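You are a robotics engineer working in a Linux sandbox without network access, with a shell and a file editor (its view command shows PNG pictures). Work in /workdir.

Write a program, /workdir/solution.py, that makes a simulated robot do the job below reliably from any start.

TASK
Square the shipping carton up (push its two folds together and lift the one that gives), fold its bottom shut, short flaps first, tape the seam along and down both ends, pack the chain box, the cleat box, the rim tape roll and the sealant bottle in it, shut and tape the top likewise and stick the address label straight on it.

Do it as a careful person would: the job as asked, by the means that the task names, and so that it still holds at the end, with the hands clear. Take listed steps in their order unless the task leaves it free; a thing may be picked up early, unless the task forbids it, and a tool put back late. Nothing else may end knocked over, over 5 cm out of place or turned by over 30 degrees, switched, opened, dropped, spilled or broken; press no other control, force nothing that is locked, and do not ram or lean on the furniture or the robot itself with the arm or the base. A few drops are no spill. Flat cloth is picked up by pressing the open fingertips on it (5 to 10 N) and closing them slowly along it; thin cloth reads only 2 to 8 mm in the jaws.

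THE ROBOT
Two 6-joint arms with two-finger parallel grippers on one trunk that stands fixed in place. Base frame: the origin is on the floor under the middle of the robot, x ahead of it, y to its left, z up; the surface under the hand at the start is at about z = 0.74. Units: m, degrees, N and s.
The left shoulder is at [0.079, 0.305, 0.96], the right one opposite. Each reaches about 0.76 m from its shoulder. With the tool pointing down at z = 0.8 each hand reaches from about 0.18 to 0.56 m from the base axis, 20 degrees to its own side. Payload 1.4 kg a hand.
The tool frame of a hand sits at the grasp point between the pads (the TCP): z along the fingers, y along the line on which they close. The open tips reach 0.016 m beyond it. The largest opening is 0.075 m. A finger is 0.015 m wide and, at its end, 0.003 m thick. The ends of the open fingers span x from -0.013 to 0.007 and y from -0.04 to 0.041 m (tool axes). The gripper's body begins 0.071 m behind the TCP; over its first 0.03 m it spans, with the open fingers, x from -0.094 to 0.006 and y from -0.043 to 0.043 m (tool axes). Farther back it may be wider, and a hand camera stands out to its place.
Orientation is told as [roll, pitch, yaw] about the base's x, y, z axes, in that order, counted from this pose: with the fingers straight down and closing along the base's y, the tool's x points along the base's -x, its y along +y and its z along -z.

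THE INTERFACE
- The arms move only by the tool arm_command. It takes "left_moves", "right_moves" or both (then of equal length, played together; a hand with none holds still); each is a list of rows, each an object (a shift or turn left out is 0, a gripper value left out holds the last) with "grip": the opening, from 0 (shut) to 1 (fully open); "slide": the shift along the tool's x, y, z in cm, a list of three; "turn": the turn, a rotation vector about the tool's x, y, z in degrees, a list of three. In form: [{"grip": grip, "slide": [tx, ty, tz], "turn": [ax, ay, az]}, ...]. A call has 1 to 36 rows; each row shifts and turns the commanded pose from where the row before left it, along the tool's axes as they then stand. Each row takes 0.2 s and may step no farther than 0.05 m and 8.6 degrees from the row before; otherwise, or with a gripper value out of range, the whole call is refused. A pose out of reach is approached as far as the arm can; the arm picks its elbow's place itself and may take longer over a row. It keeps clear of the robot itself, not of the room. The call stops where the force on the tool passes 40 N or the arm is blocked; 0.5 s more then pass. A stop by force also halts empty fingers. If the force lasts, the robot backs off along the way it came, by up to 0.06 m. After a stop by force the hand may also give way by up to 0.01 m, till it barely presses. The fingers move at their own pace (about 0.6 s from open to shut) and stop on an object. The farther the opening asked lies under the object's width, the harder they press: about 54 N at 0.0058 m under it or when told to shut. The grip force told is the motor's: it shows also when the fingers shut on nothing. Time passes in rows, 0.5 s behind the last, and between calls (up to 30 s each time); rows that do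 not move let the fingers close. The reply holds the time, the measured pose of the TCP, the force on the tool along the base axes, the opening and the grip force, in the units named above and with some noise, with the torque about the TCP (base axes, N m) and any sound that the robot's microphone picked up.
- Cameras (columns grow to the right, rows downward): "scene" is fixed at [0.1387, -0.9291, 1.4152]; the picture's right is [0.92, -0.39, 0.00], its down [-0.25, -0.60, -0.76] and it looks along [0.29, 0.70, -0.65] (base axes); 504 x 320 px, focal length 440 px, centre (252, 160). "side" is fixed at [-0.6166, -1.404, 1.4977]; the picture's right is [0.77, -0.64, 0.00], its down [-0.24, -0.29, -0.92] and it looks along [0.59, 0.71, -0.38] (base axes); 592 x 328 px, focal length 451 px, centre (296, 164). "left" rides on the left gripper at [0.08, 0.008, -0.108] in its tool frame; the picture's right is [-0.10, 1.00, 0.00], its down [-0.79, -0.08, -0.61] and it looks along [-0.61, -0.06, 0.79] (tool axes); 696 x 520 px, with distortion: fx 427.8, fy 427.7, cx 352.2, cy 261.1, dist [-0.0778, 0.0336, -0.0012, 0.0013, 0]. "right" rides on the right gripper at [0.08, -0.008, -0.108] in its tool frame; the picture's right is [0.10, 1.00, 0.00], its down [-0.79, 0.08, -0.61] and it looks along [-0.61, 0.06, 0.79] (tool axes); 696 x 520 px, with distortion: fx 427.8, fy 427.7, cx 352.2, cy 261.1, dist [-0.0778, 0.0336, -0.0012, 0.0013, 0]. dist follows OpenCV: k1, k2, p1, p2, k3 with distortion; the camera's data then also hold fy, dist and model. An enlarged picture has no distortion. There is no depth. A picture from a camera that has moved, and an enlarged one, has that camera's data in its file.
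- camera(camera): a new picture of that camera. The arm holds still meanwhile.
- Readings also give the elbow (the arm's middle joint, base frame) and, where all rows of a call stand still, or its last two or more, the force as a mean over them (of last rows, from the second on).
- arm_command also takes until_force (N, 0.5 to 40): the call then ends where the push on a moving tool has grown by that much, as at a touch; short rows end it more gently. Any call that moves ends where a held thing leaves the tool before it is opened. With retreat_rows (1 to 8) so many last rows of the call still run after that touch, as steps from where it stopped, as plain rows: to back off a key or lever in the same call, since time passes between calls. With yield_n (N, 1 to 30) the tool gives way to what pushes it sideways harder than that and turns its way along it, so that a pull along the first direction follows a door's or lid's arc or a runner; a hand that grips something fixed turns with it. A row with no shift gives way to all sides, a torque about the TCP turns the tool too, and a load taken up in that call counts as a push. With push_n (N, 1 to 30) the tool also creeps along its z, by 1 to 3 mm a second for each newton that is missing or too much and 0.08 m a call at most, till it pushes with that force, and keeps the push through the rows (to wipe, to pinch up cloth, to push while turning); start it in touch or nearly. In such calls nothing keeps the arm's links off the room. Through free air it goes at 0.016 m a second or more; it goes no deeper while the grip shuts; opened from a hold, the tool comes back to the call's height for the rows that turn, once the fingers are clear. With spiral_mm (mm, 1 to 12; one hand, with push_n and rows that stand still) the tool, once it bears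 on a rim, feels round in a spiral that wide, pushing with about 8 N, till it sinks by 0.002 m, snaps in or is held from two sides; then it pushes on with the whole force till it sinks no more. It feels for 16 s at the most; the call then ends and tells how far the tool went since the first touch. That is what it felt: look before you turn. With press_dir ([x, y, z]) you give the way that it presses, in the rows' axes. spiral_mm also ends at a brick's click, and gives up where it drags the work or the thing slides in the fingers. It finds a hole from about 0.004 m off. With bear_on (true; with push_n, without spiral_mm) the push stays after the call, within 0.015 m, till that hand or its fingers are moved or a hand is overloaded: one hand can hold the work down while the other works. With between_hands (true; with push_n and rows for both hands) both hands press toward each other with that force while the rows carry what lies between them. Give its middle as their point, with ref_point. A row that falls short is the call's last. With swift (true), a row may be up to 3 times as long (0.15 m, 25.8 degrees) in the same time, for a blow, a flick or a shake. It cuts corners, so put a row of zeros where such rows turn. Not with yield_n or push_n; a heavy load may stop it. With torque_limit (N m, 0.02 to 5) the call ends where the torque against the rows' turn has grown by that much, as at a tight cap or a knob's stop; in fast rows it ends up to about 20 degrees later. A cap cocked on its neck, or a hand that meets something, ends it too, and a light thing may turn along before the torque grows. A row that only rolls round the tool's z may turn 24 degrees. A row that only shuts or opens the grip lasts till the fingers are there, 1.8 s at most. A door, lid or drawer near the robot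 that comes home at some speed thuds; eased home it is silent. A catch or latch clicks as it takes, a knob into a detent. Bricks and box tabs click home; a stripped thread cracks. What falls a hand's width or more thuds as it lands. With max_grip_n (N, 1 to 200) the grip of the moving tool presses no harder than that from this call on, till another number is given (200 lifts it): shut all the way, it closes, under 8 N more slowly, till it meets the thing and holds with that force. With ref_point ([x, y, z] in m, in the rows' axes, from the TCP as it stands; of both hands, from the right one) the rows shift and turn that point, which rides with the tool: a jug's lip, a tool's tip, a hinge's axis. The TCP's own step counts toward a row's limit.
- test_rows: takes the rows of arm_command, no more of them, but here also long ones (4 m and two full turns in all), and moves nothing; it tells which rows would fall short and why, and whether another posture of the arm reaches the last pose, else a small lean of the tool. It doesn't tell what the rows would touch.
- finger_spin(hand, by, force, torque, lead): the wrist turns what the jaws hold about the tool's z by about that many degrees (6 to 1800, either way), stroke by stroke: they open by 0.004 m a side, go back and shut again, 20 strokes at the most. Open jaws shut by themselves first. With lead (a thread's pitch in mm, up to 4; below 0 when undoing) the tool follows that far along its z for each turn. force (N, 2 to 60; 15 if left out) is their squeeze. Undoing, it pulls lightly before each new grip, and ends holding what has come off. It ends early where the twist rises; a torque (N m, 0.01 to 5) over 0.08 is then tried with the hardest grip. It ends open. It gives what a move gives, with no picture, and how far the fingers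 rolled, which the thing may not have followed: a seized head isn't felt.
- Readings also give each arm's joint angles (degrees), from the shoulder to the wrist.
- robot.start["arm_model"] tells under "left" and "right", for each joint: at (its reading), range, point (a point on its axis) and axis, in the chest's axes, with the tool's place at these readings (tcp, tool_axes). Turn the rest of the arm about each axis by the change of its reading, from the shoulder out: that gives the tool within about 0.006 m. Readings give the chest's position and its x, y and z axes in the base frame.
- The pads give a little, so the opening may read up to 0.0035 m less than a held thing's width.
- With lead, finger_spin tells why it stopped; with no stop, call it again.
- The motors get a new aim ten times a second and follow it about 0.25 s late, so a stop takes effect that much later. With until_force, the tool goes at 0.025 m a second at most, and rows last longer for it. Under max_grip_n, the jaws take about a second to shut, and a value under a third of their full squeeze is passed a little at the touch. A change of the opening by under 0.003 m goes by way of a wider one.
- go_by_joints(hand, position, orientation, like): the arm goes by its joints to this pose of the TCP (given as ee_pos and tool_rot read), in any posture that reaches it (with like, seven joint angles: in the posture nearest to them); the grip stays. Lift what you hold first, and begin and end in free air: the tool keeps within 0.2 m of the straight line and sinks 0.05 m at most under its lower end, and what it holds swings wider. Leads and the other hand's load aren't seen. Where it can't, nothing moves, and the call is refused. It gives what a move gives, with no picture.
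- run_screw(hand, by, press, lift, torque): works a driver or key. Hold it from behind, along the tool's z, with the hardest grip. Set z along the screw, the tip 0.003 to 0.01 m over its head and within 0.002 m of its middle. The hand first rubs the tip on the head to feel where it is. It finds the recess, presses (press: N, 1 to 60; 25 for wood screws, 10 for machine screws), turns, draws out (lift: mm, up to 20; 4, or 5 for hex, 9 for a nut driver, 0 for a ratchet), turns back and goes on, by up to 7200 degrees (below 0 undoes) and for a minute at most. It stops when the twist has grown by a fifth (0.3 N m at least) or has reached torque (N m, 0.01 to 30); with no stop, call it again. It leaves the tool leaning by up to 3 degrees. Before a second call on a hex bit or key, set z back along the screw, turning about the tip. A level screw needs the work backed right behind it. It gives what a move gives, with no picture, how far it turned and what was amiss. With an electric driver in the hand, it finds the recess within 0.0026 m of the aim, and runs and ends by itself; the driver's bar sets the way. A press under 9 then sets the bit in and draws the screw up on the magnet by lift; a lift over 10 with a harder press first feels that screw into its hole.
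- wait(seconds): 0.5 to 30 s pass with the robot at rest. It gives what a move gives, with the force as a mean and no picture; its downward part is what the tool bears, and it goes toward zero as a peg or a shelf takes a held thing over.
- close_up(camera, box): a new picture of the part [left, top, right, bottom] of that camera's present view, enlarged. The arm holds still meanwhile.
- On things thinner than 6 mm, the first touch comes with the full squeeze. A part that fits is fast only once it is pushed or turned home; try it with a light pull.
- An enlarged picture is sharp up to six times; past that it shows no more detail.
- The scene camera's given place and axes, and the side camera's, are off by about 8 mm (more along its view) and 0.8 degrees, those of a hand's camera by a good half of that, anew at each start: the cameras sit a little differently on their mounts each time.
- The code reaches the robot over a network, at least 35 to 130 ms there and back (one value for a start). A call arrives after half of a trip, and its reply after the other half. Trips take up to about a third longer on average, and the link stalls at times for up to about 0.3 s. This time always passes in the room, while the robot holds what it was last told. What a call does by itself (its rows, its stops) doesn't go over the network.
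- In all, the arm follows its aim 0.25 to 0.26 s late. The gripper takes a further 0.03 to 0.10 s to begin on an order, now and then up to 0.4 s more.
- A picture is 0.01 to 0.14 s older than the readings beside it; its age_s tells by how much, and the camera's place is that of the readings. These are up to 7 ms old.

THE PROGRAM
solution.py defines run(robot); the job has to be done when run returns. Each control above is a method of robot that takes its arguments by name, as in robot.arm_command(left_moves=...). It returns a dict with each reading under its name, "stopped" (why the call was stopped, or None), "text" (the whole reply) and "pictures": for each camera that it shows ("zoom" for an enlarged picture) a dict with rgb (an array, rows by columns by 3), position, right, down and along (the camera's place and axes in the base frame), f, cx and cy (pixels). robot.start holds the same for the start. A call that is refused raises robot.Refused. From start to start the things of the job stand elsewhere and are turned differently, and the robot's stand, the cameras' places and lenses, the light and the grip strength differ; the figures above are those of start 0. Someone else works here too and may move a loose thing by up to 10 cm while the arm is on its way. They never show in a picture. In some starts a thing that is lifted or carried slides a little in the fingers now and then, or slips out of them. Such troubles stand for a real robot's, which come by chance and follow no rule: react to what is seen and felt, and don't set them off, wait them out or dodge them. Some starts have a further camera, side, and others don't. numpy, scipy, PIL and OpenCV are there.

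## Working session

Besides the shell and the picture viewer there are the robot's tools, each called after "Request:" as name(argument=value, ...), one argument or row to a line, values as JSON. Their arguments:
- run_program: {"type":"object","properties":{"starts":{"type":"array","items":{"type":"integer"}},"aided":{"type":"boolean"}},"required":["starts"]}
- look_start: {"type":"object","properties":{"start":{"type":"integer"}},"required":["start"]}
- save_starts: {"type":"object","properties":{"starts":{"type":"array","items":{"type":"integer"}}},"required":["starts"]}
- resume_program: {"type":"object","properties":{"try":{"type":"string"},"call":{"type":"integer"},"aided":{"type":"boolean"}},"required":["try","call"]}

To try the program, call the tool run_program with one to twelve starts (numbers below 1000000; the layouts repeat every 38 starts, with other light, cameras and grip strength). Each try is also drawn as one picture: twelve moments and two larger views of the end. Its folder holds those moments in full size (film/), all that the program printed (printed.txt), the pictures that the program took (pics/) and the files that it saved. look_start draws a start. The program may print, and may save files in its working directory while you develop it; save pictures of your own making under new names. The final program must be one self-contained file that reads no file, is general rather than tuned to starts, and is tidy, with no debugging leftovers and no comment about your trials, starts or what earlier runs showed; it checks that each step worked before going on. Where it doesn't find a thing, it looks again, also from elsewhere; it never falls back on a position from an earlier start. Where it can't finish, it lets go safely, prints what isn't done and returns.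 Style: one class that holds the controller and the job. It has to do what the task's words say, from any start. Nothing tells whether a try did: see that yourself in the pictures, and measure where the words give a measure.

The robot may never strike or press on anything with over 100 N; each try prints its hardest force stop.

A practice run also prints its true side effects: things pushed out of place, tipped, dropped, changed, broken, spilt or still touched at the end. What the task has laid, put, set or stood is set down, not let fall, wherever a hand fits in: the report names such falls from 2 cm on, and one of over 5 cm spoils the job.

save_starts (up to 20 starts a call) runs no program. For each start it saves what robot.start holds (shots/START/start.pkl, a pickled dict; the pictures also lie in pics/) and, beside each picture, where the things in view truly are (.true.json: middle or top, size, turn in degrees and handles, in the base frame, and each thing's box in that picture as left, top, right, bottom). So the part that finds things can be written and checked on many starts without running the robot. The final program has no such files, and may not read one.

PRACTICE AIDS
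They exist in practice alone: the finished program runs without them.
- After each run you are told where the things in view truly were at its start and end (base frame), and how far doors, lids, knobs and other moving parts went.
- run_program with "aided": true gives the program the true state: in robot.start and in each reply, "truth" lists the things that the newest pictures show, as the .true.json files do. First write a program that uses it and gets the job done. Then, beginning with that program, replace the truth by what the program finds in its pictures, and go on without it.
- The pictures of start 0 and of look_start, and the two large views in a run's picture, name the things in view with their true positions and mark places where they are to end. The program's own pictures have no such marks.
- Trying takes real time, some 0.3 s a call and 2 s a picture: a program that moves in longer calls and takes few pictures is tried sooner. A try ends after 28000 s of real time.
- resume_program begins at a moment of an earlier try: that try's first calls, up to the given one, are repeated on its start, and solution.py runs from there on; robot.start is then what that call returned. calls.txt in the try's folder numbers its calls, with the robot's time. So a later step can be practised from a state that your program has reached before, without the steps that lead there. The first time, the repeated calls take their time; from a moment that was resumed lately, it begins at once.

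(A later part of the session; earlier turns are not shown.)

```bash
cd /workdir; sed -n 400,815p job.py
```

```text
        self.goal = {hand: (*self.pose(hand), NONE) for hand in HANDS}

    # ---- arms ----

    def call(self, control, **arguments):
        try:
            reply = getattr(self.robot, control)(**arguments)
        except self.robot.Refused as refusal:
            raise Trouble(f'the robot refused a move: {refusal}') from refusal
        self.heard += ''.join(line for line in reply.get('text', '').splitlines() if 'heard' in line)
        if 'left_ee_pos' in reply:
            self.reading = reply
        return reply

    def read_pose(self, hand):
        turned = Rotation.from_euler('xyz', self.reading[hand + '_tool_rot'], degrees=True)
        return np.array(self.reading[hand + '_ee_pos']), turned.as_matrix() @ DOWN

    def opening(self, hand):
        return self.reading[hand + '_grip_width']

    def joints(self, hand):
        q = inverse(hand, *self.read_pose(hand))[0]
        return q + self.errors[hand][:6] - FLEX * wrap(inverse(hand, *self.sent[hand])[0] - q)

    def place(self, hand, q):
        """Working point and tool axes at these joint angles."""
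        _, _, tcp, axes = forward(hand, q)
        return tcp + self.errors[hand][12:] / 1000 + axes @ self.point[hand], axes

    def pose(self, hand):
        return self.place(hand, self.joints(hand))

    def solve(self, hand, point, axes):
        return inverse(hand, point - axes @ self.point[hand] - self.errors[hand][12:] / 1000, axes)

    def margin(self, hand, poses):
        return min(self.solve(hand, *pose[:2])[1] for pose in poses)

    def work_with(self, hand, point):
        """Makes another point, given in tool axes, the one that poses refer to."""
        at, axes, force = self.goal[hand]
        self.goal[hand] = (at + axes @ (point - self.point[hand]), axes, force)
        self.point[hand] = point

    def levers(self, hand, q):
        """Joint torques per newton at the working point, and those that bear the load."""
        points, joint_axes, tcp, axes = forward(hand, q)
        weight, centre = self.load[hand]
        return (np.cross(joint_axes, tcp + axes @ self.point[hand] - points),
                np.cross(joint_axes, tcp + axes @ centre - points)[:, 2] * weight)

    def aim(self, hand, point, axes, force):
        """The pose to command so that the soft joints hold the hand here, pressing with force."""
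        q, _ = self.solve(hand, point, axes)
        levers, bearing = self.levers(hand, q)
        q = q - self.errors[hand][:6] + np.clip(np.degrees((levers @ force + bearing) / STIFFNESS), -TRAIL, TRAIL)
        return forward(hand, np.clip(q, LOW + 1, HIGH - 1))[2:]

    def felt(self, hand):
        """The force with which the hand presses, from how far its joints trail the command."""
        q = self.joints(hand)
        levers, bearing = self.levers(hand, q)
        trail = inverse(hand, *self.sent[hand])[0] + self.errors[hand][:6] - q
        trust = 1 / np.array([0.4, 0.6, 0.6, 0.12, 0.08, 0.05])
        return np.linalg.lstsq(levers * trust[:, None], (np.radians(trail) * STIFFNESS - bearing) * trust, rcond=None)[0]

    @staticmethod
    def between(starts, ends, step, swing):
        """Cuts the ways of the hands from one pose and force to the next into equally many pieces."""
        turns = {hand: turn_between(starts[hand][1], ends[hand][1]) for hand in ends}
        count = max(max(np.linalg.norm(ends[hand][0] - starts[hand][0]) / step, np.linalg.norm(turns[hand]) / swing,
                        np.linalg.norm(ends[hand][2] - starts[hand][2]) / 3) for hand in ends)
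        count = max(int(np.ceil(count - 1e-6)), 1)
        return [{hand: (starts[hand][0] * (1 - a) + ends[hand][0] * a,
                        starts[hand][1] @ spin(turns[hand] * a),
                        starts[hand][2] * (1 - a) + ends[hand][2] * a) for hand in ends}
                for a in np.arange(1, count + 1) / count]

    def move(self, ways, step=0.03, swing=7, grip=None):
        """Plays lists of (point, axes, force) for one or both hands."""
        rows = {hand: [] for hand in ways}
        for stage in zip(*ways.values()):
            ends = {hand: (np.asarray(s[0], float), s[1], np.asarray(s[2], float) if len(s) > 2 else NONE)
                    for hand, s in zip(ways, stage)}
            for piece in self.between(self.goal, ends, step, swing):
                self.goal.update(piece)
                aims = {hand: (*self.aim(hand, *piece[hand]), NONE) for hand in ways}
                for row in self.between({hand: (*self.sent[hand], NONE) for hand in ways}, aims, 0.049, 8.5):
                    for hand, (tcp, axes, _) in row.items():
                        before, before_axes = self.sent[hand]
                        rows[hand].append({'slide': (before_axes.T @ (tcp - before) * 100).tolist(),
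                                           'turn': turn_between(before_axes, axes).tolist()})
                        self.sent[hand] = tcp, axes
        for hand, opening in (grip or {}).items():
            rows[hand][0]['grip'] = opening
        for first in range(0, max(map(len, rows.values())), 36):
            self.command(**{hand + '_moves': rows[hand][first:first + 36] for hand in ways})

    def command(self, **arguments):
        reply = self.call('arm_command', **arguments)
        if reply['stopped'] or 'out of reach' in reply['text']:
            self.recover()
            raise Trouble(f'the arms stopped: {reply["stopped"] or "out of reach"}')

    def recover(self):
        """After a stop, works out from the motors' effort where the hands are now commanded to be."""
        self.call('wait', seconds=1)
        self.adrift = set(HANDS)
        for hand in HANDS:
            q = inverse(hand, *self.read_pose(hand))[0]
            points, joint_axes, tcp, _ = forward(hand, q)
            effort = (np.cross(joint_axes, tcp - points) @ self.reading[hand + '_wrist_force']
                      + joint_axes @ self.reading[hand + '_ft_torque'])
            self.sent[hand] = forward(hand, q - np.degrees(effort / STIFFNESS) / (1 + FLEX))[2:]
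            self.goal[hand] = (*self.pose(hand), self.felt(hand))

    def go(self, hand, point, axes=None, force=NONE, **options):
        self.move({hand: [(point, self.goal[hand][1] if axes is None else axes, force)]}, **options)

    def shift(self, hand, by, **options):
        point, axes, force = self.goal[hand]
        self.go(hand, point + by, axes, force, **options)

    def lag(self, hand, way):
        """How far the hand lags behind its goal along this way, and the force that would make up for it."""
        lag = (self.goal[hand][0] - self.pose(hand)[0]) @ way
        return lag, lag / np.sum((self.levers(hand, self.joints(hand))[0] @ way) ** 2 / STIFFNESS)

    def settle(self, hand, within=0.002):
        """Makes up for sag and friction till the hand is where it is meant to be."""
        for _ in range(3):
            point, axes, force = self.goal[hand]
            miss = point - self.pose(hand)[0]
            if not within < np.linalg.norm(miss) < 0.03:
                break
            levers = self.levers(hand, self.joints(hand))[0]
            self.go(hand, point, axes, force + np.linalg.solve(levers.T @ (levers / STIFFNESS[:, None]), miss))

    def grip(self, hand, opening, force=200):
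        self.command(**{hand + '_moves': [{'grip': min(opening, 1)}]}, max_grip_n=force)

    def obstacles(self, *but):
        return stack(self.fixtures + TRUNK + [box for name, pose in self.things.items() if name not in but for box in bounds(name, pose)])

    def body(self, hand, opening=None):
        return np.vstack([hand_balls(self.opening(hand) if opening is None else opening), self.cargo[hand]])

    def balls(self, hand, q, body):
        return arm_balls(hand, q, body) + [*self.errors[hand][12:] / 1000, 0]

    def other_arm(self, hand):
        other = HANDS[hand == 'left']
        q = self.solve(other, *self.goal[other][:2])[0]
        return np.vstack([self.balls(other, q, self.body(other)), pillar(other, q)])

    def room(self, hand, q, body, boxes, other):
        """How far the arm keeps from the boxes, from the other arm and from itself."""
        balls = self.balls(hand, q, body)
        return min(box_gaps(balls, boxes).min(), ball_gap(balls, other), ball_gap(balls[:len(body) + 3], pillar(hand, q)))

    def fit(self, hand, poses, body, boxes):
        """How well the hand fits at these poses, its very tips on the table if need be: millimetres of room or degrees of reach."""
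        solved = [self.solve(hand, *pose[:2]) for pose in poses]
        margin = min(margin for _, margin in solved) - 4
        if margin < 0:
            return margin - 50
        lift = np.outer(np.r_[body[:, 3] < 0.003, np.zeros(len(ARM_BALLS))], [0, 0, 0.01, 0])
        return min(margin, *(box_gaps(self.balls(hand, q, body) + lift, boxes).min() * 1000 for q, _ in solved))

    def route(self, hand, end):
        """Joint angles along a way from the hand's goal to the joint angles end that keeps clear of everything."""
        def room(q):
            return self.room(hand, q, body, boxes, other), forward(hand, q)[2]

        def clear(way, wanted):
            for q in way[self.random.permutation(len(way))]:
                gap, at = room(q)
                if gap < min(wanted, *(g - 0.002 + 0.25 * np.linalg.norm(at - p) for g, p in ends)):
                    return False
            return True

        def through(knots):
            return np.vstack([np.linspace(a, b, 2 + int(np.abs((b - a) * SWAY).max() / 1.5))[1:] for a, b in zip(knots, knots[1:])])

        body, boxes, other = self.body(hand), self.obstacles(), self.other_arm(hand)
        start = self.solve(hand, *self.goal[hand][:2])[0]
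        ends = [room(start), room(end)]
        for wanted in (0.03, 0.015, 0.005):
            best, shortest = None, np.inf
            for attempt in range(1500):
                stops = [[], [0.5], [0.1, 0.9], [0.05, 0.5, 0.95]][attempt and 1 + attempt % 3]
                spread = min(0.03 * attempt + 2, 25) / SWAY
                knots = [start, *(np.clip(start + (end - start) * a + self.random.normal(0, spread * min(a, 1 - a) ** 0.5),
                                          LOW + [8, 8, 30, 8, 12, 8], HIGH - [8, 8, 8, 8, 12, 8]) for a in stops), end]
                length = np.linalg.norm(np.diff(knots, axis=0) * SWAY, axis=1).sum()
                if length < shortest and clear(through(knots), wanted):
                    best, shortest, found = through(knots), length, attempt
                if best is not None and (found == 0 or attempt > found + 150):
                    break
            if best is not None:
                return best
        raise Trouble(f'the {hand} arm finds no clear way')

    def travel(self, hand, point, axes, grip=None):
        """Goes through free air to this pose; the jaws close before the way, or open after it."""
        end, margin = self.solve(hand, np.asarray(point, float), axes)
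        if margin < -3:
            raise Trouble(f'the {hand} arm cannot reach far enough')
        wider = 0 if grip is None else grip * SPAN - self.opening(hand)
        if wider < -0.002:
            self.grip(hand, grip)
        self.move({hand: [self.place(hand, q) for q in self.route(hand, end)[::-2][::-1]]}, step=0.045, swing=8)
        if hand in self.adrift or np.linalg.norm(self.pose(hand)[0] - point) > 0.02:
            tcp, axes = self.sent[hand]
            self.call('go_by_joints', hand=hand, position=tcp.tolist(),
                      orientation=Rotation.from_matrix(axes @ DOWN).as_euler('xyz', degrees=True).tolist())
            self.adrift.discard(hand)
        if wider > 0.002:
            self.grip(hand, grip)

    def rest(self, hand):
        """Takes the hand off to its side, out of the other's way and out of the cameras' sight."""
        self.work_with(hand, TIP)
        point = np.array([0.05, 0.58 * SIDE[hand], 0.98])
        if hand in self.adrift or np.linalg.norm(self.goal[hand][0] - point) > 0.01:
            self.travel(hand, point, tool(90 * SIDE[hand], 0, 0, 180))

    # ---- seeing ----

    def camera_place(self, view, errors=None):
        errors = self.errors[view.camera] if errors is None else errors
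        if view.joints is None:
            return view.position + errors[6:9] / 1000, spin(errors[9:12]) @ view.axes
        _, _, tcp, axes = forward(view.camera, view.joints + errors[:6])
        return tcp + errors[12:] / 1000 + axes @ (view.position + errors[6:9] / 1000), axes @ spin(errors[9:12]) @ view.axes

    def view_of(self, camera, picture):
        """A picture made ready for measuring: its lens, its place, what the robot hides in it and its colours."""
        view = SimpleNamespace(
            camera=camera, rgb=picture['rgb'], position=np.array(picture['position']), joints=None,
            axes=Rotation.from_matrix(np.column_stack([picture[k] for k in ('right', 'down', 'along')])).as_matrix(),
            focal=np.array([picture['f'], picture.get('fy', picture['f'])]), centre=np.array([picture['cx'], picture['cy']]) - 0.5,
            distortion=picture.get('dist', [0] * 4)[:4], free=np.full(picture['rgb'].shape[:2], 255, np.uint8))
        if camera in HANDS:
            tcp, axes = self.read_pose(camera)
            view.position, view.axes = (view.position - tcp) @ axes + self.mount[camera], axes.T @ view.axes
            for part in finger_shape(self.opening(camera))[0]:
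                paint(view.free, pixels(view, (view.position, view.axes), part), 0)
            view.joints, view.free = inverse(camera, tcp, axes)[0], cv2.erode(view.free, np.ones((9, 9)))
            view.free[round(len(view.free) * 0.77):] = 0
        place = self.camera_place(view)
        rim = np.array([place[1] @ heading(a) for a in range(0, 360, 45)])
        for hand in set(HANDS) - {camera}:
            q = self.joints(hand)
            balls = self.balls(hand, q, hand_balls(self.opening(hand)))
            for group in *np.split(balls, [15, 30, 42, 46, 51, 53]), *np.split(pillar(hand, q)[[0, 1, 1, -1]], 2):
                group = group[(group[:, :3] - place[0]) @ place[1][:, 2] > 0.02]
                if len(group):
                    paint(view.free, pixels(view, place, (group[:, None, :3] + (group[:, 3, None, None] + 0.008) * rim).reshape(-1, 3)), 0)
        logs = np.log(cv2.GaussianBlur(view.rgb.astype(np.float32), (0, 0), 0.7) + 5)
        tint = np.array([logs[..., 0] - logs[..., 1], logs[..., 2] - logs[..., 1]])
        grey = (np.hypot(*tint) < 0.27) & (view.free > 0) & (logs[..., 1] > 3.7) & (logs.max(2) < 5.5)
        view.tint = (tint - np.median(tint[:, grey], axis=1)[:, None, None] if grey.any() else tint).astype(np.float16)
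        spots = pixels(view, place, block(np.arange(0.32, 0.58, 0.005), np.arange(-0.6, 0.5, 0.005), [TABLE]))[None]
        table = sample(view.rgb, spots)[sample(grey.astype(np.uint8), spots) > 0]
        view.brightness = float(np.median(table if len(table) > 50 else view.rgb))
        return view

    def search(self, name, guess, views, reach, turns):
        """The pose near a guess, shifted within reach and turned, at which the thing's colours match the views best."""
        corners = solids(name, guess)[0]
        size = np.linalg.norm(corners - guess[:3], axis=1).max()
        cell = max(size / 25, 0.003)
        height, half = (corners[:, 2].max() * 2 + corners[:, 2].min()) / 3, int((size * 1.5 + 0.02) / cell)
        steps = np.arange(-half - int(reach / cell), half + int(reach / cell) + 1) * cell
        plane = block(guess[0] + steps, guess[1] + steps, [height]).reshape(len(steps), -1, 3)
        scores, witnesses = np.zeros((len(turns), len(steps) - 2 * half, len(steps) - 2 * half)), 2
        shapes = [solids(name, np.r_[guess[:3], guess[3] + by, guess[4:]]) for by in turns]
        for view in views:
            place = self.camera_place(view)
            spots = pixels(view, place, plane)
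            free = sample(view.free, spots) > 200
            seen = (sample(colour_map(view, SHAPES[name][0]), spots) - 0.3) * free
            witnesses = witnesses + cv2.blur(free.astype(np.float32), (half, half))[half:-half, half:-half]
            for score, (corners, parts) in zip(scores, shapes if free.any() else []):
                rays = corners - place[0]
                shadow = place[0] + rays * (height - place[0][2]) / np.minimum(rays[:, 2:], -0.02)
                image = render((2 * half + 1,) * 2, (shadow - guess[:3])[:, 1::-1] / cell + half, corners, parts, place[0])
                inside = (image == 2).astype(np.float32)
                around = np.maximum(cv2.dilate(inside, np.ones((7, 7))), image == 1) - inside
                weights = inside / max(inside.sum(), 1) - 0.8 * around / max(around.sum(), 1)
                score += cv2.matchTemplate(seen.astype(np.float32), weights.astype(np.float32), cv2.TM_CCORR)
        k, i, j = np.unravel_index((scores / witnesses).argmax(), scores.shape)
        return np.r_[guess[0] + steps[i + half], guess[1] + steps[j + half], guess[2], guess[3] + turns[k], guess[4:]]

    def search_card(self, guess, views, reach):
        """The pose near a guess at which the leaning card's foot and sides stand out best."""
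        steps, turns, scores = np.arange(-reach, reach, 0.01), range(-15, 16, 5), 0
        places = guess[:3] + block(steps, steps, [0])
        for view, (out, sign) in itertools.product(views, ((-0.009, 1), (0.009, -1))):
            white = (colour_map(view, 'white') - 0.5) * (view.free > 0)
            rim = np.vstack([block([-out], np.linspace(-0.2, 0.2, 8), [0]), block((0.02, 0.06, 0.1, 0.14), (0.21 + out, -0.21 - out), [0])])
            rims = np.vstack([rim @ axes_of(np.r_[NONE, by, guess[4:]]).T for by in turns])
            scores = scores + sign * sample(white, pixels(view, self.camera_place(view), places[:, None] + rims))
        i, k = divmod(scores.reshape(-1, len(rim)).sum(1).argmax(), len(turns))
        return np.r_[places[i], turns[k], guess[4:]]

    def sight(self, name, pose, view, reach, boxes):
        """Finds the thing's outline in a view, within reach (metres) of where this pose would put it and not behind the boxes."""
        place = self.camera_place(view)
        corners, parts = solids(name, pose)
        spots = pixels(view, place, corners)
        scale = view.focal[0] / np.linalg.norm(pose[:3] - place[0])
        image = render(view.free.shape, spots, corners, parts, place[0])
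        pieces = [(0, 1, 0.5)]
        for a, b, _ in (part for part in parts if part[2]):
            hull = a + cv2.convexHull(spots[a:b].astype(np.float32), returnPoints=False)[:, 0]
            for i, j in zip(hull, np.roll(hull, -1)):
                count = int(min(np.linalg.norm(spots[j] - spots[i]) / 7 + 0.7, 60))
                pieces += [(i, j, (k + 0.5) / count) for k in range(count)]
        first, second, share = (np.array(column) for column in zip(*pieces))
        mix = np.zeros((len(share), len(corners)))
        mix[range(len(share)), first], mix[range(len(share)), second] = 1 - share, share
        at, normals = pixels(view, place, mix @ corners), (spots[second] - spots[first]) @ [[0, -1], [1, 0]]
        normals /= np.linalg.norm(normals, axis=1, keepdims=True) + 1e-9
        span = max(reach * scale, 2.5)
        steps = np.arange(-int(2 * span) - 4, int(2 * span) + 5) / 2
        lines = at[:, None] + normals[:, None] * steps[:, None]
        shown = sample(image, at[:, None] + normals[:, None] * [[-1.5], [2]]) == 2
        free = sample(view.free, lines) > 250
        visible = shown[:, 0] & ~shown[:, 1] & free[:, np.abs(steps) <= 3].all(1)
        if boxes and visible.any():
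            visible[visible] = ~hidden(mix[visible] @ corners, place[0], boxes)
        if not visible.any():
            return SimpleNamespace(view=view, at=[], visible=0)
        slope = -gaussian_filter1d(sample(colour_map(view, SHAPES[name][0]), lines), 2, axis=1, order=1, mode='nearest')
        slope *= cv2.erode(free.astype(np.uint8), np.ones((1, 7))) * (np.abs(steps) <= span)
        best = np.clip((slope * np.exp(-0.5 * (steps / span) ** 2)).argmax(1), 2, len(steps) - 3)
        peak = np.take_along_axis(slope, best[:, None] + np.arange(-2, 3), 1).clip(1e-9) ** 2
        found = visible & (peak[:, 2] > 0.035 ** 2)
        at = at + normals * (steps[best] + peak @ np.arange(-2, 3) / peak.sum(1) / 2)[:, None]
        return SimpleNamespace(view=view, place=place, mix=mix[found], at=at[found], normals=normals[found], visible=visible.sum(),
                               noise=max(span / 5, 0.001 * scale, 0.7))

    def adjust(self, fits, cameras=()):
        """Fits the poses of things, and the models of these cameras, to the outlines seen; notes how sure and how good each fit is."""
        def misses(values):
            *poses, rest = np.split(values, ends)
            errors = dict(zip(cameras, rest.reshape(-1, 15)))
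            places = {key: self.camera_place(view, errors[view.camera]) for key, view in views.items() if view.camera in errors}
            shapes = [solids(fit.name, pose)[0] for fit, pose in zip(fits, poses)]
            return [np.concatenate([NONE[:0], *(((pixels(s.view, places.get(id(s.view), s.place), s.mix @ corners) - s.at) * s.normals).sum(1)
                                                / s.noise for s in fit.sights if len(s.at))]) for fit, corners in zip(fits, shapes)]

        views, ends = {id(s.view): s.view for fit in fits for s in fit.sights}, np.cumsum([len(fit.pose) for fit in fits])
        values = np.concatenate([fit.pose for fit in fits] + [self.errors[camera] for camera in cameras])
        usual = np.concatenate([fit.guess for fit in fits] + [np.zeros(15 * len(cameras))])
        spread = np.concatenate([fit.doubt for fit in fits] + [ARM_DOUBT if camera in HANDS else FIXED_DOUBT for camera in cameras])
        units = np.diag(spread)[spread > 0]
        for lenience in (30, 8, 3, 1.5) if cameras and len(fits) == 1 else (3, 1.5):
            miss = np.concatenate(misses(values))
            slopes = np.array([np.concatenate(misses(values + 0.001 * u)) - miss for u in units]) / 0.001
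            weights = 0.25 / (1 + (miss / lenience) ** 2) ** 2
            spreads = np.linalg.inv(slopes * weights @ slopes.T + np.eye(len(units)))
            values = values - spreads @ (slopes @ (weights * miss) + (values - usual)[spread > 0] / spread[spread > 0]) @ units
        self.errors.update(zip(cameras, values[ends[-1]:].reshape(-1, 15)))
        for fit, pose, unsure, miss in zip(fits, np.split(values, ends), np.split(np.diag(units.T @ spreads @ units) ** 0.5, ends), misses(values)):
            fit.pose, fit.unsure, fit.visible = pose, max(unsure[:2]), sum(s.visible for s in fit.sights)
            fit.share = (np.abs(miss) < 3).sum() / max(fit.visible, 12)

    def look_again(self, fit, views, reach):
        boxes = self.obstacles(fit.name) if fit.name != 'fingers' else None
        fit.sights = [self.sight(fit.name, fit.pose, view, reach, boxes) for view in views]

    def refine(self, name, guess, doubt, views, reaches=(0.012, 0.006, 0.004)):
        fit = SimpleNamespace(name=name, pose=guess, guess=guess, doubt=doubt)
        for reach in reaches:
            self.look_again(fit, views, reach)
            self.adjust([fit])
        return fit

    def find_fingers(self, hand, picture):
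        """Works out from where its own fingers show how a hand's camera sits on its mount."""
        view = self.view_of(hand, picture)
        view.joints, view.free[:round(len(view.free) * 0.74)] = None, 255
        fit = self.refine('fingers', np.r_[np.zeros(6), self.opening(hand)], np.r_[[0.005] * 3, np.zeros(4)], [view],
                          (0.015, 0.012, 0.006, 0.003, 0.002, 0.001))
        self.mount[hand] = -fit.pose[:3]

    def calibrate(self, pose, views):
        """Works out from views of the flat carton how the arms and cameras differ from what they tell."""
        flat = SimpleNamespace(name='flat carton', pose=pose, guess=pose, doubt=np.array([0.05, 0.05, 0, 10, 0, 0, 0]), sights=[])
        for view in views:
            own = self.search(flat.name, pose, [view], 0.06, range(-10, 11, 2))
            own = self.refine(flat.name, own, np.array([0.02, 0.02, 0.01, 3, 3, 3, 0]), [view], (0.02, 0.012, 0.006, 0.003))
            flat.sights += own.sights * bool(own.share > 0.55)
        self.adjust([flat], tuple(self.errors))
        self.look_again(flat, views, 0.005)
        self.adjust([flat], tuple(self.errors))
        return flat

    def recalibrate(self, views):
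        """Makes the models of the arms and cameras agree on all things in these views."""
        fits = [SimpleNamespace(name=name, pose=pose, guess=pose, doubt=doubt_of(name, pose)) for name, pose in self.things.items()]
        for reach in (0.008, 0.005, 0.004):
            for fit in fits:
                self.look_again(fit, views, reach)
            self.adjust(fits, tuple(self.errors))
        self.things = {fit.name: fit.pose for fit in fits}
        self.goal = {hand: (*self.pose(hand), NONE) for hand in HANDS}

    # ---- looking for things ----

    def picture(self, hand):
        return self.view_of(hand, self.call('camera', camera=hand)['pictures'][hand])
```

```bash
cd /workdir; sed -n 815,1215p job.py
```

```text
        return self.view_of(hand, self.call('camera', camera=hand)['pictures'][hand])

    def overviews(self, points):
        """Enlarged pictures of these points from the fixed cameras."""
        views = []
        for camera in sorted(set(self.lenses) - set(HANDS)):
            lens = self.lenses[camera]
            spots, size = pixels(lens, self.camera_place(lens), points), np.array(lens.free.shape[::-1])
            if ((spots > 0) & (spots < size)).all(1).any():
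                half = size * np.clip(1.25 * max(np.ptp(spots, axis=0) / size), 0.2, 1) / 2
                middle = np.clip((spots.max(0) + spots.min(0)) / 2, half, size - half)
                box = np.r_[middle - half, middle + half].round().astype(int).tolist()
                views.append(self.view_of(camera, self.call('close_up', camera=camera, box=box)['pictures']['zoom']))
        return views

    def peer(self, hand, points, others=(), but=None):
        """Pictures these points from a place that is clear of everything and unlike those of the other views."""
        lens, body, other = self.lenses[hand], self.body(hand, SPAN), self.other_arm(hand)
        boxes, screens, middle = self.obstacles(), self.obstacles(but), (points.max(0) + points.min(0)) / 2
        now, taken = self.solve(hand, *self.goal[hand][:2])[0], [view.joints for view in others if view.camera == hand]
        near, options = 0.17 + 0.4 * np.linalg.norm(np.ptp(points, axis=0)), []
        for slant, bearing, roll, tilt, distance in self.random.uniform([0, 0, 0, 8, near], [60, 360, 360, 22, near + 0.15], (1500, 5)):
            ray = heading(bearing) * sin(slant) - Z * cos(slant)
            eye, camera = middle - ray * distance, frame(ray, heading(roll)) @ turn(X, -tilt)
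            axes = camera @ lens.axes.T
            pose = eye + axes @ (self.point[hand] - lens.position), axes
            q, margin = self.solve(hand, *pose)
            if margin > 10:
                shown = (sample(lens.free, pixels(lens, (eye, camera), points)[None]) > 0).mean()
                novelty = min([70, *(np.linalg.norm((q - old) * SWAY ** 0.5) for old in taken)])
                options.append((shown + 0.008 * novelty - 0.0015 * np.linalg.norm((q - now) * SWAY), q, pose, eye))
        best = None, -np.inf
        for worth, q, pose, eye in sorted(options, key=lambda option: -option[0]):
            if worth > best[1] and self.room(hand, q, body, boxes, other) > 0.045:
                worth -= hidden(points + Z * 0.005, eye, screens).mean() + (ball_gap(np.linspace([*middle, 0.03], [*eye, 0], 12), other) < 0)
                best = max(best, (pose, worth), key=lambda option: option[1])
        if best[0] is None:
            return []
        self.travel(hand, *best[0], grip=1)
        return [self.picture(hand)]

    def find(self, name, views, guesses, reach=0.12, swing=180):
        """Looks for a thing in these views, around the guesses at its pose, and notes where it is; tells whether it was found."""
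        fits = []
        for guess in guesses:
            doubt = doubt_of(name, guess)
            if name == 'card':
                searched = self.search_card(guess, views, reach)
            else:
                searched = self.search(name, guess, views, reach, range(-swing, swing + 1, 6) if doubt[3] else [0])
                searched = self.search(name, searched, views, 0.04, range(-6, 7, 3) if doubt[3] else [0])
            starts = [guess, searched] + [searched + np.r_[NONE, 180, 0, 0]] * (swing >= 90) if name.endswith('box') else [guess, searched]
            fits += [self.refine(name, start, doubt, views) for start in starts]
            best = max(fits, key=lambda fit: fit.share - (fit.unsure > 0.003))
            if best.share > 0.85:
                break
        if best.share < 0.55 or best.unsure > 0.003:
            return False
        self.things[name] = best.pose
        return True

    def look_for(self, name, guesses=None, swing=180):
        """Finds a thing that may have moved, from more and more places."""
        guesses, views = guesses or [self.things[name]], []
        points = solids(name, guesses[0])[0]
        points = points[::len(points) // 30 + 1]
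        hands = ['right'] if name == 'tape gun' else HANDS if 'carton' in name else [HANDS[bool(guesses[0][1] < -0.1)]]
        for hand in set(HANDS) - set(hands):
            self.rest(hand)
        for attempt in range(4):
            around = points + (points - guesses[0][:3]) * [1, 1, 0] * attempt * 0.04 / np.abs(points - guesses[0][:3]).max()
            for hand in hands:
                views += self.peer(hand, around, views, name)
            if attempt % 2 == 0:
                views += self.overviews(around)
            if views and self.find(name, views, guesses, 0.12 + 0.1 * attempt, swing):
                return self.things[name]
        raise Trouble(f'the {name} is not to be found')

    def glance(self, name, hand):
        """Finds a thing once more from where the hand is about to take it, and gives that as a turn and a shift of the hand."""
        before = self.things[name]
        fit = self.refine(name, before, doubt_of(name, before) / 4, [self.picture(hand)])
        if fit.share < 0.5 and fit.visible > 15:
            raise Trouble(f'the {name} is not where it was')
        after = self.things[name] = fit.pose
        turned = turn(Z, after[3] - before[3])
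        return lambda point, axes: (np.r_[after[:2], before[2]] + turned @ (point - before[:3]), turned @ axes)

    def check_unmoved(self, name):
        """Makes sure that the carton is still there, now that the hands have come."""
        pose = self.things[name]
        fit = self.refine(name, pose, doubt_of(name, pose) / 3, [self.picture(hand) for hand in HANDS] + self.overviews(solids(name, pose)[0]))
        if fit.share < 0.4 or np.linalg.norm(fit.pose[:2] - pose[:2]) > 0.008:
            raise Trouble(f'the {name} is not where it was')

    def map_table(self, views):
        """Finds the table's front edge, and how far each spot of it is from things that are none of the job's."""
        cells = block(np.arange(0, 1, CELL), np.arange(-0.8, 0.8, CELL), [TABLE]).reshape(round(1 / CELL), -1, 3)
        bare, steps = np.zeros(cells.shape[:2], bool), []
        for view in views:
            spots = pixels(view, self.camera_place(view), cells)
            seen = sample(view.free, spots) > 250
            logs = np.log(sample(view.rgb, spots) + 5.)
            tint = np.hypot(*(sample(part.astype(np.float32), spots) for part in view.tint))
            bare |= seen & (tint < 0.1) & (np.abs(logs.mean(2) - np.log(view.brightness + 5) + 0.1) < 0.35)
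            steps.append(np.where(seen[2:] & seen[:-2], np.abs(logs[2:] - logs[:-2]).max(2).clip(0, 0.25), np.nan))
        steps, rows = np.array(steps), np.arange(round(0.1 / CELL), round(0.36 / CELL))
        self.front = (1 + rows[(np.nansum(steps, (0, 2)) / (np.isfinite(steps).sum((0, 2)) + 100))[rows].argmax()]) * CELL
        boxes = stack(box for name, pose in self.things.items() for box in bounds(name, pose))
        known = np.array([box_gaps(np.insert(row + Z * 0.01, 3, 0.02, axis=1), boxes) < 0 for row in cells])
        bare = cv2.morphologyEx((bare | known | (cells[..., 0] < self.front + 0.015)).astype(np.uint8), cv2.MORPH_CLOSE, np.ones((3, 3)))
        self.bare = cv2.distanceTransform(bare, cv2.DIST_L2, 5) * CELL

    def clutter_gap(self, balls):
        """How far those of the balls that are low over the table keep from other people's things."""
        low = balls[balls[:, 2] - balls[:, 3] < TABLE + 0.035]
        return (sample(self.bare, (low[None, :, 1::-1] + [0.8, 0]) / CELL)[0] - low[:, 3]).min() if len(low) else 1

    def survey(self):
        """Pictures the table from many places, calibrates the arms and cameras, and finds everything."""
        if not self.lenses:
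            for hand in HANDS:
                self.find_fingers(hand, self.robot.start['pictures'][hand])
            self.lenses = {camera: self.view_of(camera, picture) for camera, picture in self.robot.start['pictures'].items()}
        self.things, self.fixtures, views = {}, [TABLE_TOP], list(self.lenses.values())
        flat = self.search('flat carton', np.array([0.45, -0.2, TABLE, -90, 0, 0, 2]), views, 0.25, range(-60, 61, 6))
        corners = solids('flat carton', flat)[0][::3]
        card = np.array([corners[:, 0].max(), flat[1] - 0.05, TABLE, 0, -60, 0])
        self.fixtures = [(TABLE_TOP[0] + Z * 0.08, *TABLE_TOP[1:]), *(bounds('card', card + np.r_[Y * y, NONE])[0] for y in (-0.2, 0.2, 0.6))]
        self.rest('left')
        for _ in range(5):
            views += self.peer('right', corners, views)
        for _ in range(2):
            views += self.peer('right', block((0.33, 0.63), flat[1] - np.array([0.25, 0.45]), [TABLE]), views)
        self.rest('right')
        views += self.overviews(corners) + self.overviews(block((0.3, 0.8), (-0.6, 0.4), (TABLE, TABLE + 0.1)))
        for _ in range(4):
            views += self.peer('left', corners, views)
        for y in (0.2, 0.3, 0.4, 0.5):
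            views += self.peer('left', block((0.3, 0.45, 0.6), flat[1] + y + np.array([-0.1, 0.1]), [TABLE]), views)
        self.fixtures = [TABLE_TOP]
        fit = self.calibrate(flat, views)
        if fit.share < 0.5:
            raise Trouble('the flat carton is not to be found')
        self.things['flat carton'], self.goal = fit.pose, {hand: (*self.pose(hand), NONE) for hand in HANDS}
        guesses = {'card': (card + np.r_[0.04, np.zeros(5)], 0.2, 0), 'tape gun': ([0.48, flat[1] - 0.4, TABLE + 0.029, 0, 0, 0], 0.2, 180),
                   'address label': ([0.55, flat[1] + 0.3, TABLE + 0.075, -90, 0, 0], 0.22, 60),
                   **{name: ([0.45, flat[1] + 0.3, TABLE + half[2], 0, 0, 0], 0.26, 90) for name, (half, _, _) in GOODS.items()}}
        for name, (guess, reach, swing) in guesses.items():
            if not self.find(name, views, [np.array(guess)], reach, swing):
                self.look_for(name, [np.array(guess)], swing)
        self.recalibrate(views)
        self.fixtures += bounds('card', np.r_[self.things['card'][:3] + Y * CARD_SPACING, card[3:]])
        self.map_table(views)

    # ---- the carton ----

    @property
    def carton(self):
        """The standing carton: the middle of its top, and the bearing of its seam."""
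        pose = self.things['carton']
        return np.r_[pose[:2], TABLE + pose[6] + WALL] + heading(pose[3] + 90) * pose[8], pose[3]

    def look_at_carton(self):
        return self.look_for('carton', swing=30)

    @staticmethod
    def at_fold(hand, flat, lean, angle=2, back=0., up=0.):
        """Pose of a fingertip's leading corner at its fold; the right hand comes upright as its fold rises."""
        along = heading(flat[3])
        if hand == 'left':
            at = Z * 0.003 - along * LONG
        else:
            at = Z * (0.004 + GABLE * sin(angle)) + along * (LONG + GABLE * cos(angle))
            lean = lean[0], np.interp(angle, (25, 80), (lean[1], -8))
        return np.r_[flat[:2], TABLE] + at - along * back * SIDE[hand] + Z * up, tool(flat[3] + 90, *lean, 180 + 20 * SIDE[hand])

    def fold_leans(self, flat, boxes):
        """How well the hands can push at the folds, and how they lean for it."""
        def worth(hand, lean):
            poses = [self.at_fold(hand, flat, lean, angle, 0.008) for angle in ((2,) if hand == 'left' else (flat[6], 80, 140))]
            trail = np.degrees(self.levers(hand, self.solve(hand, *poses[0])[0])[0] @ heading(flat[3]) * 18 / STIFFNESS)
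            return (min(self.fit(hand, poses, body, boxes), 8) - 2 * max(np.abs(trail).max() - TRAIL + 1, 0)
                    - abs(lean[0] - 15) / 25 - abs(abs(lean[1]) - 38) / 15)

        body, best = hand_balls(0), {}
        for hand, sideways in (('left', (26, 32, 38)), ('right', range(-50, -20, 5))):
            self.work_with(hand, CORNER * [1, -SIDE[hand], 1])
            best[hand] = max((worth(hand, lean), lean) for lean in itertools.product(range(0, 46, 5), sideways))
            self.work_with(hand, TIP)
        return min(value for value, _ in best.values()), {hand: lean for hand, (_, lean) in best.items()}

    def best_shift(self, flat):
        """How far the flat carton is to be slid to the right so that the hands and the opening walls have room."""
        boxes, best = self.obstacles('flat carton', *GOODS), (-np.inf, 0)
        wall = block(np.linspace(0.03, GABLE, 9), np.linspace(-0.125, 0.125, 13), [0])
        swept = np.vstack([wall @ [unit(Z - X), Y, Z] - X * LONG, wall + X * LONG + Z * 0.01]) @ axes_of(flat).T
        for by in (0, -0.03, 0.03, -0.06, 0.06, -0.09, 0.09):
            shifted = flat + np.r_[heading(flat[3]) * by, np.zeros(4)]
            room = 1000 * box_gaps(np.insert(shifted[:3] + swept, 3, 0, axis=1), boxes).min()
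            if min(room, 4) - 30 * abs(by) > best[0]:
                best = max(best, (min(room, 4, self.fold_leans(shifted, boxes)[0]) - 30 * abs(by), by))
        return best[1]

    def nudge(self, flat, by):
        """Slides the flat carton to the right, or to the left, with one fingertip."""
        def way(aside, sideways, lean):
            start = flat[:3] + axes_of(flat) @ [-LONG - 0.003 if by > 0 else LONG + GABLE + 0.003, aside, 0.003]
            return [(start + along * shift + Z * up, tool(flat[3] + 90, lean, -sideways * SIDE[hand], 180))
                    for shift, up in ((-ahead, 0.03), (-ahead, 0), (by, 0), (by - ahead, 0.03))]

        hand, along, ahead, boxes = HANDS[by < 0], heading(flat[3]), math.copysign(0.006, by), self.obstacles('flat carton')
        self.work_with(hand, CORNER * [1, 0, 1])
        poses = max(itertools.starmap(way, itertools.product((0, -0.02, -0.04), (0, 10, 20), (15, 5, 25, 35, 45))),
                    key=lambda poses: min(self.fit(hand, poses, hand_balls(0), boxes), 5))
        self.travel(hand, *poses[0], grip=0)
        self.go(hand, *poses[1], step=0.008)
        self.settle(hand)
        self.move({hand: [(*pose, self.goal[hand][2]) for pose in poses[2:]]}, step=0.008)
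        self.work_with(hand, TIP)
        self.things['flat carton'] = flat + np.r_[along * by, np.zeros(4)]

    def open_up(self, flat):
        """Pushes the folds together till the right one rises, and bends it on so far that it springs back square."""
        def tip(hand, angle=2, force=NONE, back=0., up=0.):
            return *self.at_fold(hand, flat, leans[hand], angle, back + backs[hand], up + ups[hand]), force

        def push(angle, force, step=0.008):
            way = unit(along * (2 * LONG + GABLE * cos(angle)) + Z * GABLE * sin(angle))
            self.move({'left': [tip('left', angle, along * force * (way @ along) - Z * (3 + force / 5))],
                       'right': [tip('right', angle, lift - way * force)]}, step=step)
            return np.linalg.norm(self.pose('right')[0] - self.pose('left')[0])

        def rise(hand):
            return self.pose(hand)[0][2] - self.goal[hand][0][2]

        along, first, hardest = heading(flat[3]), flat[6], min(17.5 + self.failures, 20)
        leans, backs, ups = self.fold_leans(flat, self.obstacles('flat carton'))[1], dict.fromkeys(HANDS, 0.), dict.fromkeys(HANDS, 0.)
        for hand in HANDS:
            self.work_with(hand, CORNER * [1, -SIDE[hand], 1])
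            self.travel(hand, *tip(hand, first, NONE, 0.01, 0.03)[:2], grip=0)
        self.check_unmoved('flat carton')
        self.move({'left': [tip('left', 2, NONE, 0.002, 0.008), tip('left', 2, -Z * 3, 0.002)]}, step=0.005)
        if rise('left') > 0.008:
            raise Trouble('the left hand does not get down to its fold')
        ups['left'] = rise('left')
        if first < 10:
            lowest = 0.006 * abs(tip('right')[1][2, 1]) - 0.009
            self.move({'right': [tip('right', 2, NONE, 0.01, 0.003), tip('right', 2, -Z * 2.5, 0.01, lowest)]}, step=0.005)
            ups['right'] = rise('right')
        ups['right'] += self.random.uniform(-0.0015, 0.0015) * bool(self.failures)
        self.go('right', *tip('right', first, NONE, 0.005))
        self.settle('right', 0.001)
        lift, backs['right'] = self.goal['right'][2] * Z, -0.004
        forces = {8: hardest, 16: hardest - 1, 25: 15, 36: 12, 48: 9.5, 64: 7, 80: 5.5, 95: 5}
        for share in (0, 0.1, 0.3, 0.6, 1):
            shut = push(first, share * np.interp(first, list(forces), list(forces.values())), 0.002)
            for hand in HANDS:
                backs[hand] -= 0.001 + np.clip((self.pose(hand)[0] - self.goal[hand][0]) @ along * SIDE[hand], -0.01, 0.01)
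            if first < 10 and shut < 0.34:
                raise Trouble('a fingertip has slipped over its fold')
        for angle in (angle for angle in forces if angle > first):
            span = push(angle, forces[angle])
            if angle == 48 and first < 10 and not shut - 0.055 < span < shut - 0.015:
                for lower in (25, 2):
                    push(lower, 8)
                raise Trouble('the carton does not open')
        self.things['flat carton'] = np.r_[flat[:6], 87]
        angle += np.clip(np.degrees((self.goal['right'][0] - self.pose('right')[0]) @ along / GABLE), -5, 12)
        ups['right'] += np.clip(self.pose('right')[0][2] - tip('right', angle)[0][2], -0.005, 0.005)
        self.move({'left': [tip('left', 2, -Z * 2)], 'right': [tip('right', angle + 2, -along * 1.5 - Z * 9)]}, step=0.008)
        self.move({'left': [tip('left', 2, NONE, 0.002, 0.003), tip('left', 2, NONE, 0.012, 0.03), tip('left', 2, NONE, 0.04, 0.11)]}, step=0.015)
        self.rest('left')
        self.move({'right': [tip('right', angle, -along - Z * force) for angle, force in ((112, 7), (122, 5), (135, 4))]}, step=0.006)
        for angle in (143, 150, 157):
            self.go('right', *tip('right', angle, -along - Z * 3), step=0.006)
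            if rise('right') > 0.006:
                break
        self.call('wait', seconds=4)
        self.move({'right': [tip('right', 130, -Z * 1.2), tip('right', 100, -Z * 0.8)]}, step=0.006)
        self.go('right', *tip('right', 95, NONE, 0, 0.04))
        self.work_with('right', TIP)

    def square(self):
        for _ in range(5):
            known = self.things['flat carton']
            flat = self.look_for('flat carton', [np.r_[known[:6], angle] for angle in sorted((2, 25, 45, 65, 87), key=lambda a: abs(a - known[6]))], 30)
            if flat[6] > 81:
                break
            by = self.best_shift(flat) if flat[6] < 10 else 0
            if by:
                self.nudge(flat, by)
            else:
                self.open_up(flat)
        else:
            raise Trouble('the carton does not stay square')
        del self.things['flat carton']
        self.things['carton'] = np.r_[flat[:3] + axes_of(flat) @ [SHORT * cos(flat[6]), WALL / 2 + FLAP, SHORT + BOARD / 2],
                                      flat[3] + 180, 0, -90, FLAP, 90 - flat[6], np.zeros(5)]

    def stand_up(self):
        """Pinches the upper flap of the lying carton and stands the carton on the spot."""
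        def way(side, first):
            poses = []
            for a, b, lift, tilt, pitch in STANDING_UP:
                along = heading(bearing + (SEAM - 90 - bearing) * b)
                axes = frame(along * cos(max(pitch, first)) - Z * sin(max(pitch, first)), cross(along, Z) * side)
                at = (start + (end - start) * a + along * (width * sin(tilt) - length * cos(tilt))
                      + Z * (lift + length * sin(tilt) + width * cos(tilt)))
                poses.append((at - (axes[:, 2] if tilt else along) * 0.048, axes))
            return [(poses[0][0] - poses[0][1][:, 2] * 0.06, poses[0][1]), *poses]

        lying = self.look_at_carton()
        if abs(lying[7]) > 20:
            raise Trouble('the carton is not square')
        width, length, bearing = 2 * SHORT, lying[6] + WALL, wrap(lying[3] - 90)
        start, end = np.r_[lying[:2], TABLE + 0.001] - heading(lying[3]) * SHORT * sin(lying[7]), SPOT - heading(SEAM - 90) * SHORT
        self.rest('left')
        self.work_with('right', NONE)
        poses = max((way(side, first) for first in (30, 35, 40, 45) for side in (1, -1)), key=lambda w: min(self.margin('right', w), 8))
        self.travel('right', *poses[0], grip=0.8)
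        self.check_unmoved('carton')
        self.go('right', *poses[1], step=0.012)
        self.grip('right', 0)
        self.things['carton'] = np.r_[SPOT, SEAM, 0, 0, lying[6:]]
        self.move({'right': poses[2:]}, step=0.015, swing=4)
        self.grip('right', 0.45)
        self.shift('right', -self.goal['right'][1][:, 2] * 0.055)
        self.work_with('right', TIP)

    def lay_down(self):
        """Takes the carton between two fingertips, off its middle, so that it swings onto its side as it is lifted."""
        def pivot(hand, across, height, force, away=0.):
            out = heading(seam) * SIDE[hand]
            return (centre + heading(seam - 90) * across + Z * height + out * (LONG + 0.004 + away),
                    tool(seam, *PIVOT_LEANS[hand]), -out * force)

        standing = self.look_at_carton()
        centre, seam = np.r_[self.carton[0][:2], TABLE], standing[3]
        self.rest('right')
        for hand in HANDS:
            self.travel(hand, *pivot(hand, -0.04, 0.118, 0, 0.025)[:2], grip=0)
        self.check_unmoved('carton')
        self.move({hand: [pivot(hand, *stage) for stage in LAYING_DOWN] for hand in HANDS}, step=0.007)
        self.things['carton'] = np.r_[centre + heading(seam - 90) * 0.093 + Z * (SHORT + BOARD / 2), seam, 0, -90, np.zeros(7)]

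    def hinge(self, hand, long):
        """Middle of the hinge of this hand's long or short flap, and the way outwards there."""
        top, seam = self.carton
        out = heading(seam - 90 * long) * SIDE[hand]
        return top - Z * 0.004 * (not long) + out * (SHORT if long else LONG), out

    def on_flap(self, hand, long, angle, force=0., away=0., radius=0.057):
        """Pose and force of a fingertip on the outside of this hand's long or short flap."""
        seam = self.carton[1]
        hinge, out = self.hinge(hand, long)
        along, normal = Z * cos(angle) - out * sin(angle), out * cos(angle) + Z * sin(angle)
        aside = heading(seam - 90) * 0.005 * (not long)
        axes = tool(seam, *blend((LONG_LEANS if long else SHORT_LEANS)[hand], angle))
        return hinge + aside + along * radius + normal * (BOARD / 2 + proud(axes, normal) + away), axes, -normal * force

    def fold(self, long, hands, last):
        """Folds flaps step by step, pushing as hard as they need. A hand without a flap backs the wall across from it."""
        extra = dict.fromkeys(hands, 0)
        for angle in (0, 10, 20, 29, *np.linspace(40, last, last // 14)):
            usual = (6.5 if long else 4.7) * min(angle / 22, 1)
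            for _ in range(6):
                ways = {hand: [self.on_flap(hand, long, angle, usual + extra[hand])] for hand in hands}
                for backer in set(HANDS) - set(hands):
                    out = self.hinge(backer, long)[1]
                    ways[backer] = [self.on_flap(backer, long, 0, ways[hands[0]][0][2] @ out, radius=-0.012)]
                self.move(ways, step=0.008)
                lags = []
                for hand in hands:
                    lag, missing = self.lag(hand, self.on_flap(hand, long, angle, 1)[2])
                    extra[hand] = np.clip(extra[hand] + missing, -min(usual, 2), 7 * (angle > 0))
                    lags.append(lag)
                if max(lags) < 0.005 + 0.005 * (long and angle > 75) or angle == 0:
                    break
            else:
                raise Trouble('a flap does not give')
        self.call('wait', seconds=9)
        rest = 0.6 * last
        self.move({hand: [*(self.on_flap(hand, long, rest + (last - rest) * a, usual * a) for a in (0.75, 0.5, 0.25, 0)),
                          self.on_flap(hand, long, rest - 8, away=0.01)] for hand in hands}, step=0.012)
        for hand in hands:
            self.things['carton'][9 + FLAPS.index((hand, long))] = rest
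        for backer in set(HANDS) - set(hands):
            self.go(backer, *self.on_flap(backer, long, 0, away=0.025, radius=0)[:2])

    def fold_short_flaps(self):
        self.look_at_carton()
        self.rest('right')
        for hand in HANDS:
            self.travel(hand, *self.on_flap(hand, False, 0, away=0.017)[:2], grip=0)
        self.check_unmoved('carton')
        self.fold(False, HANDS, 153)

    def fold_long_flaps(self):
        self.look_at_carton()
```

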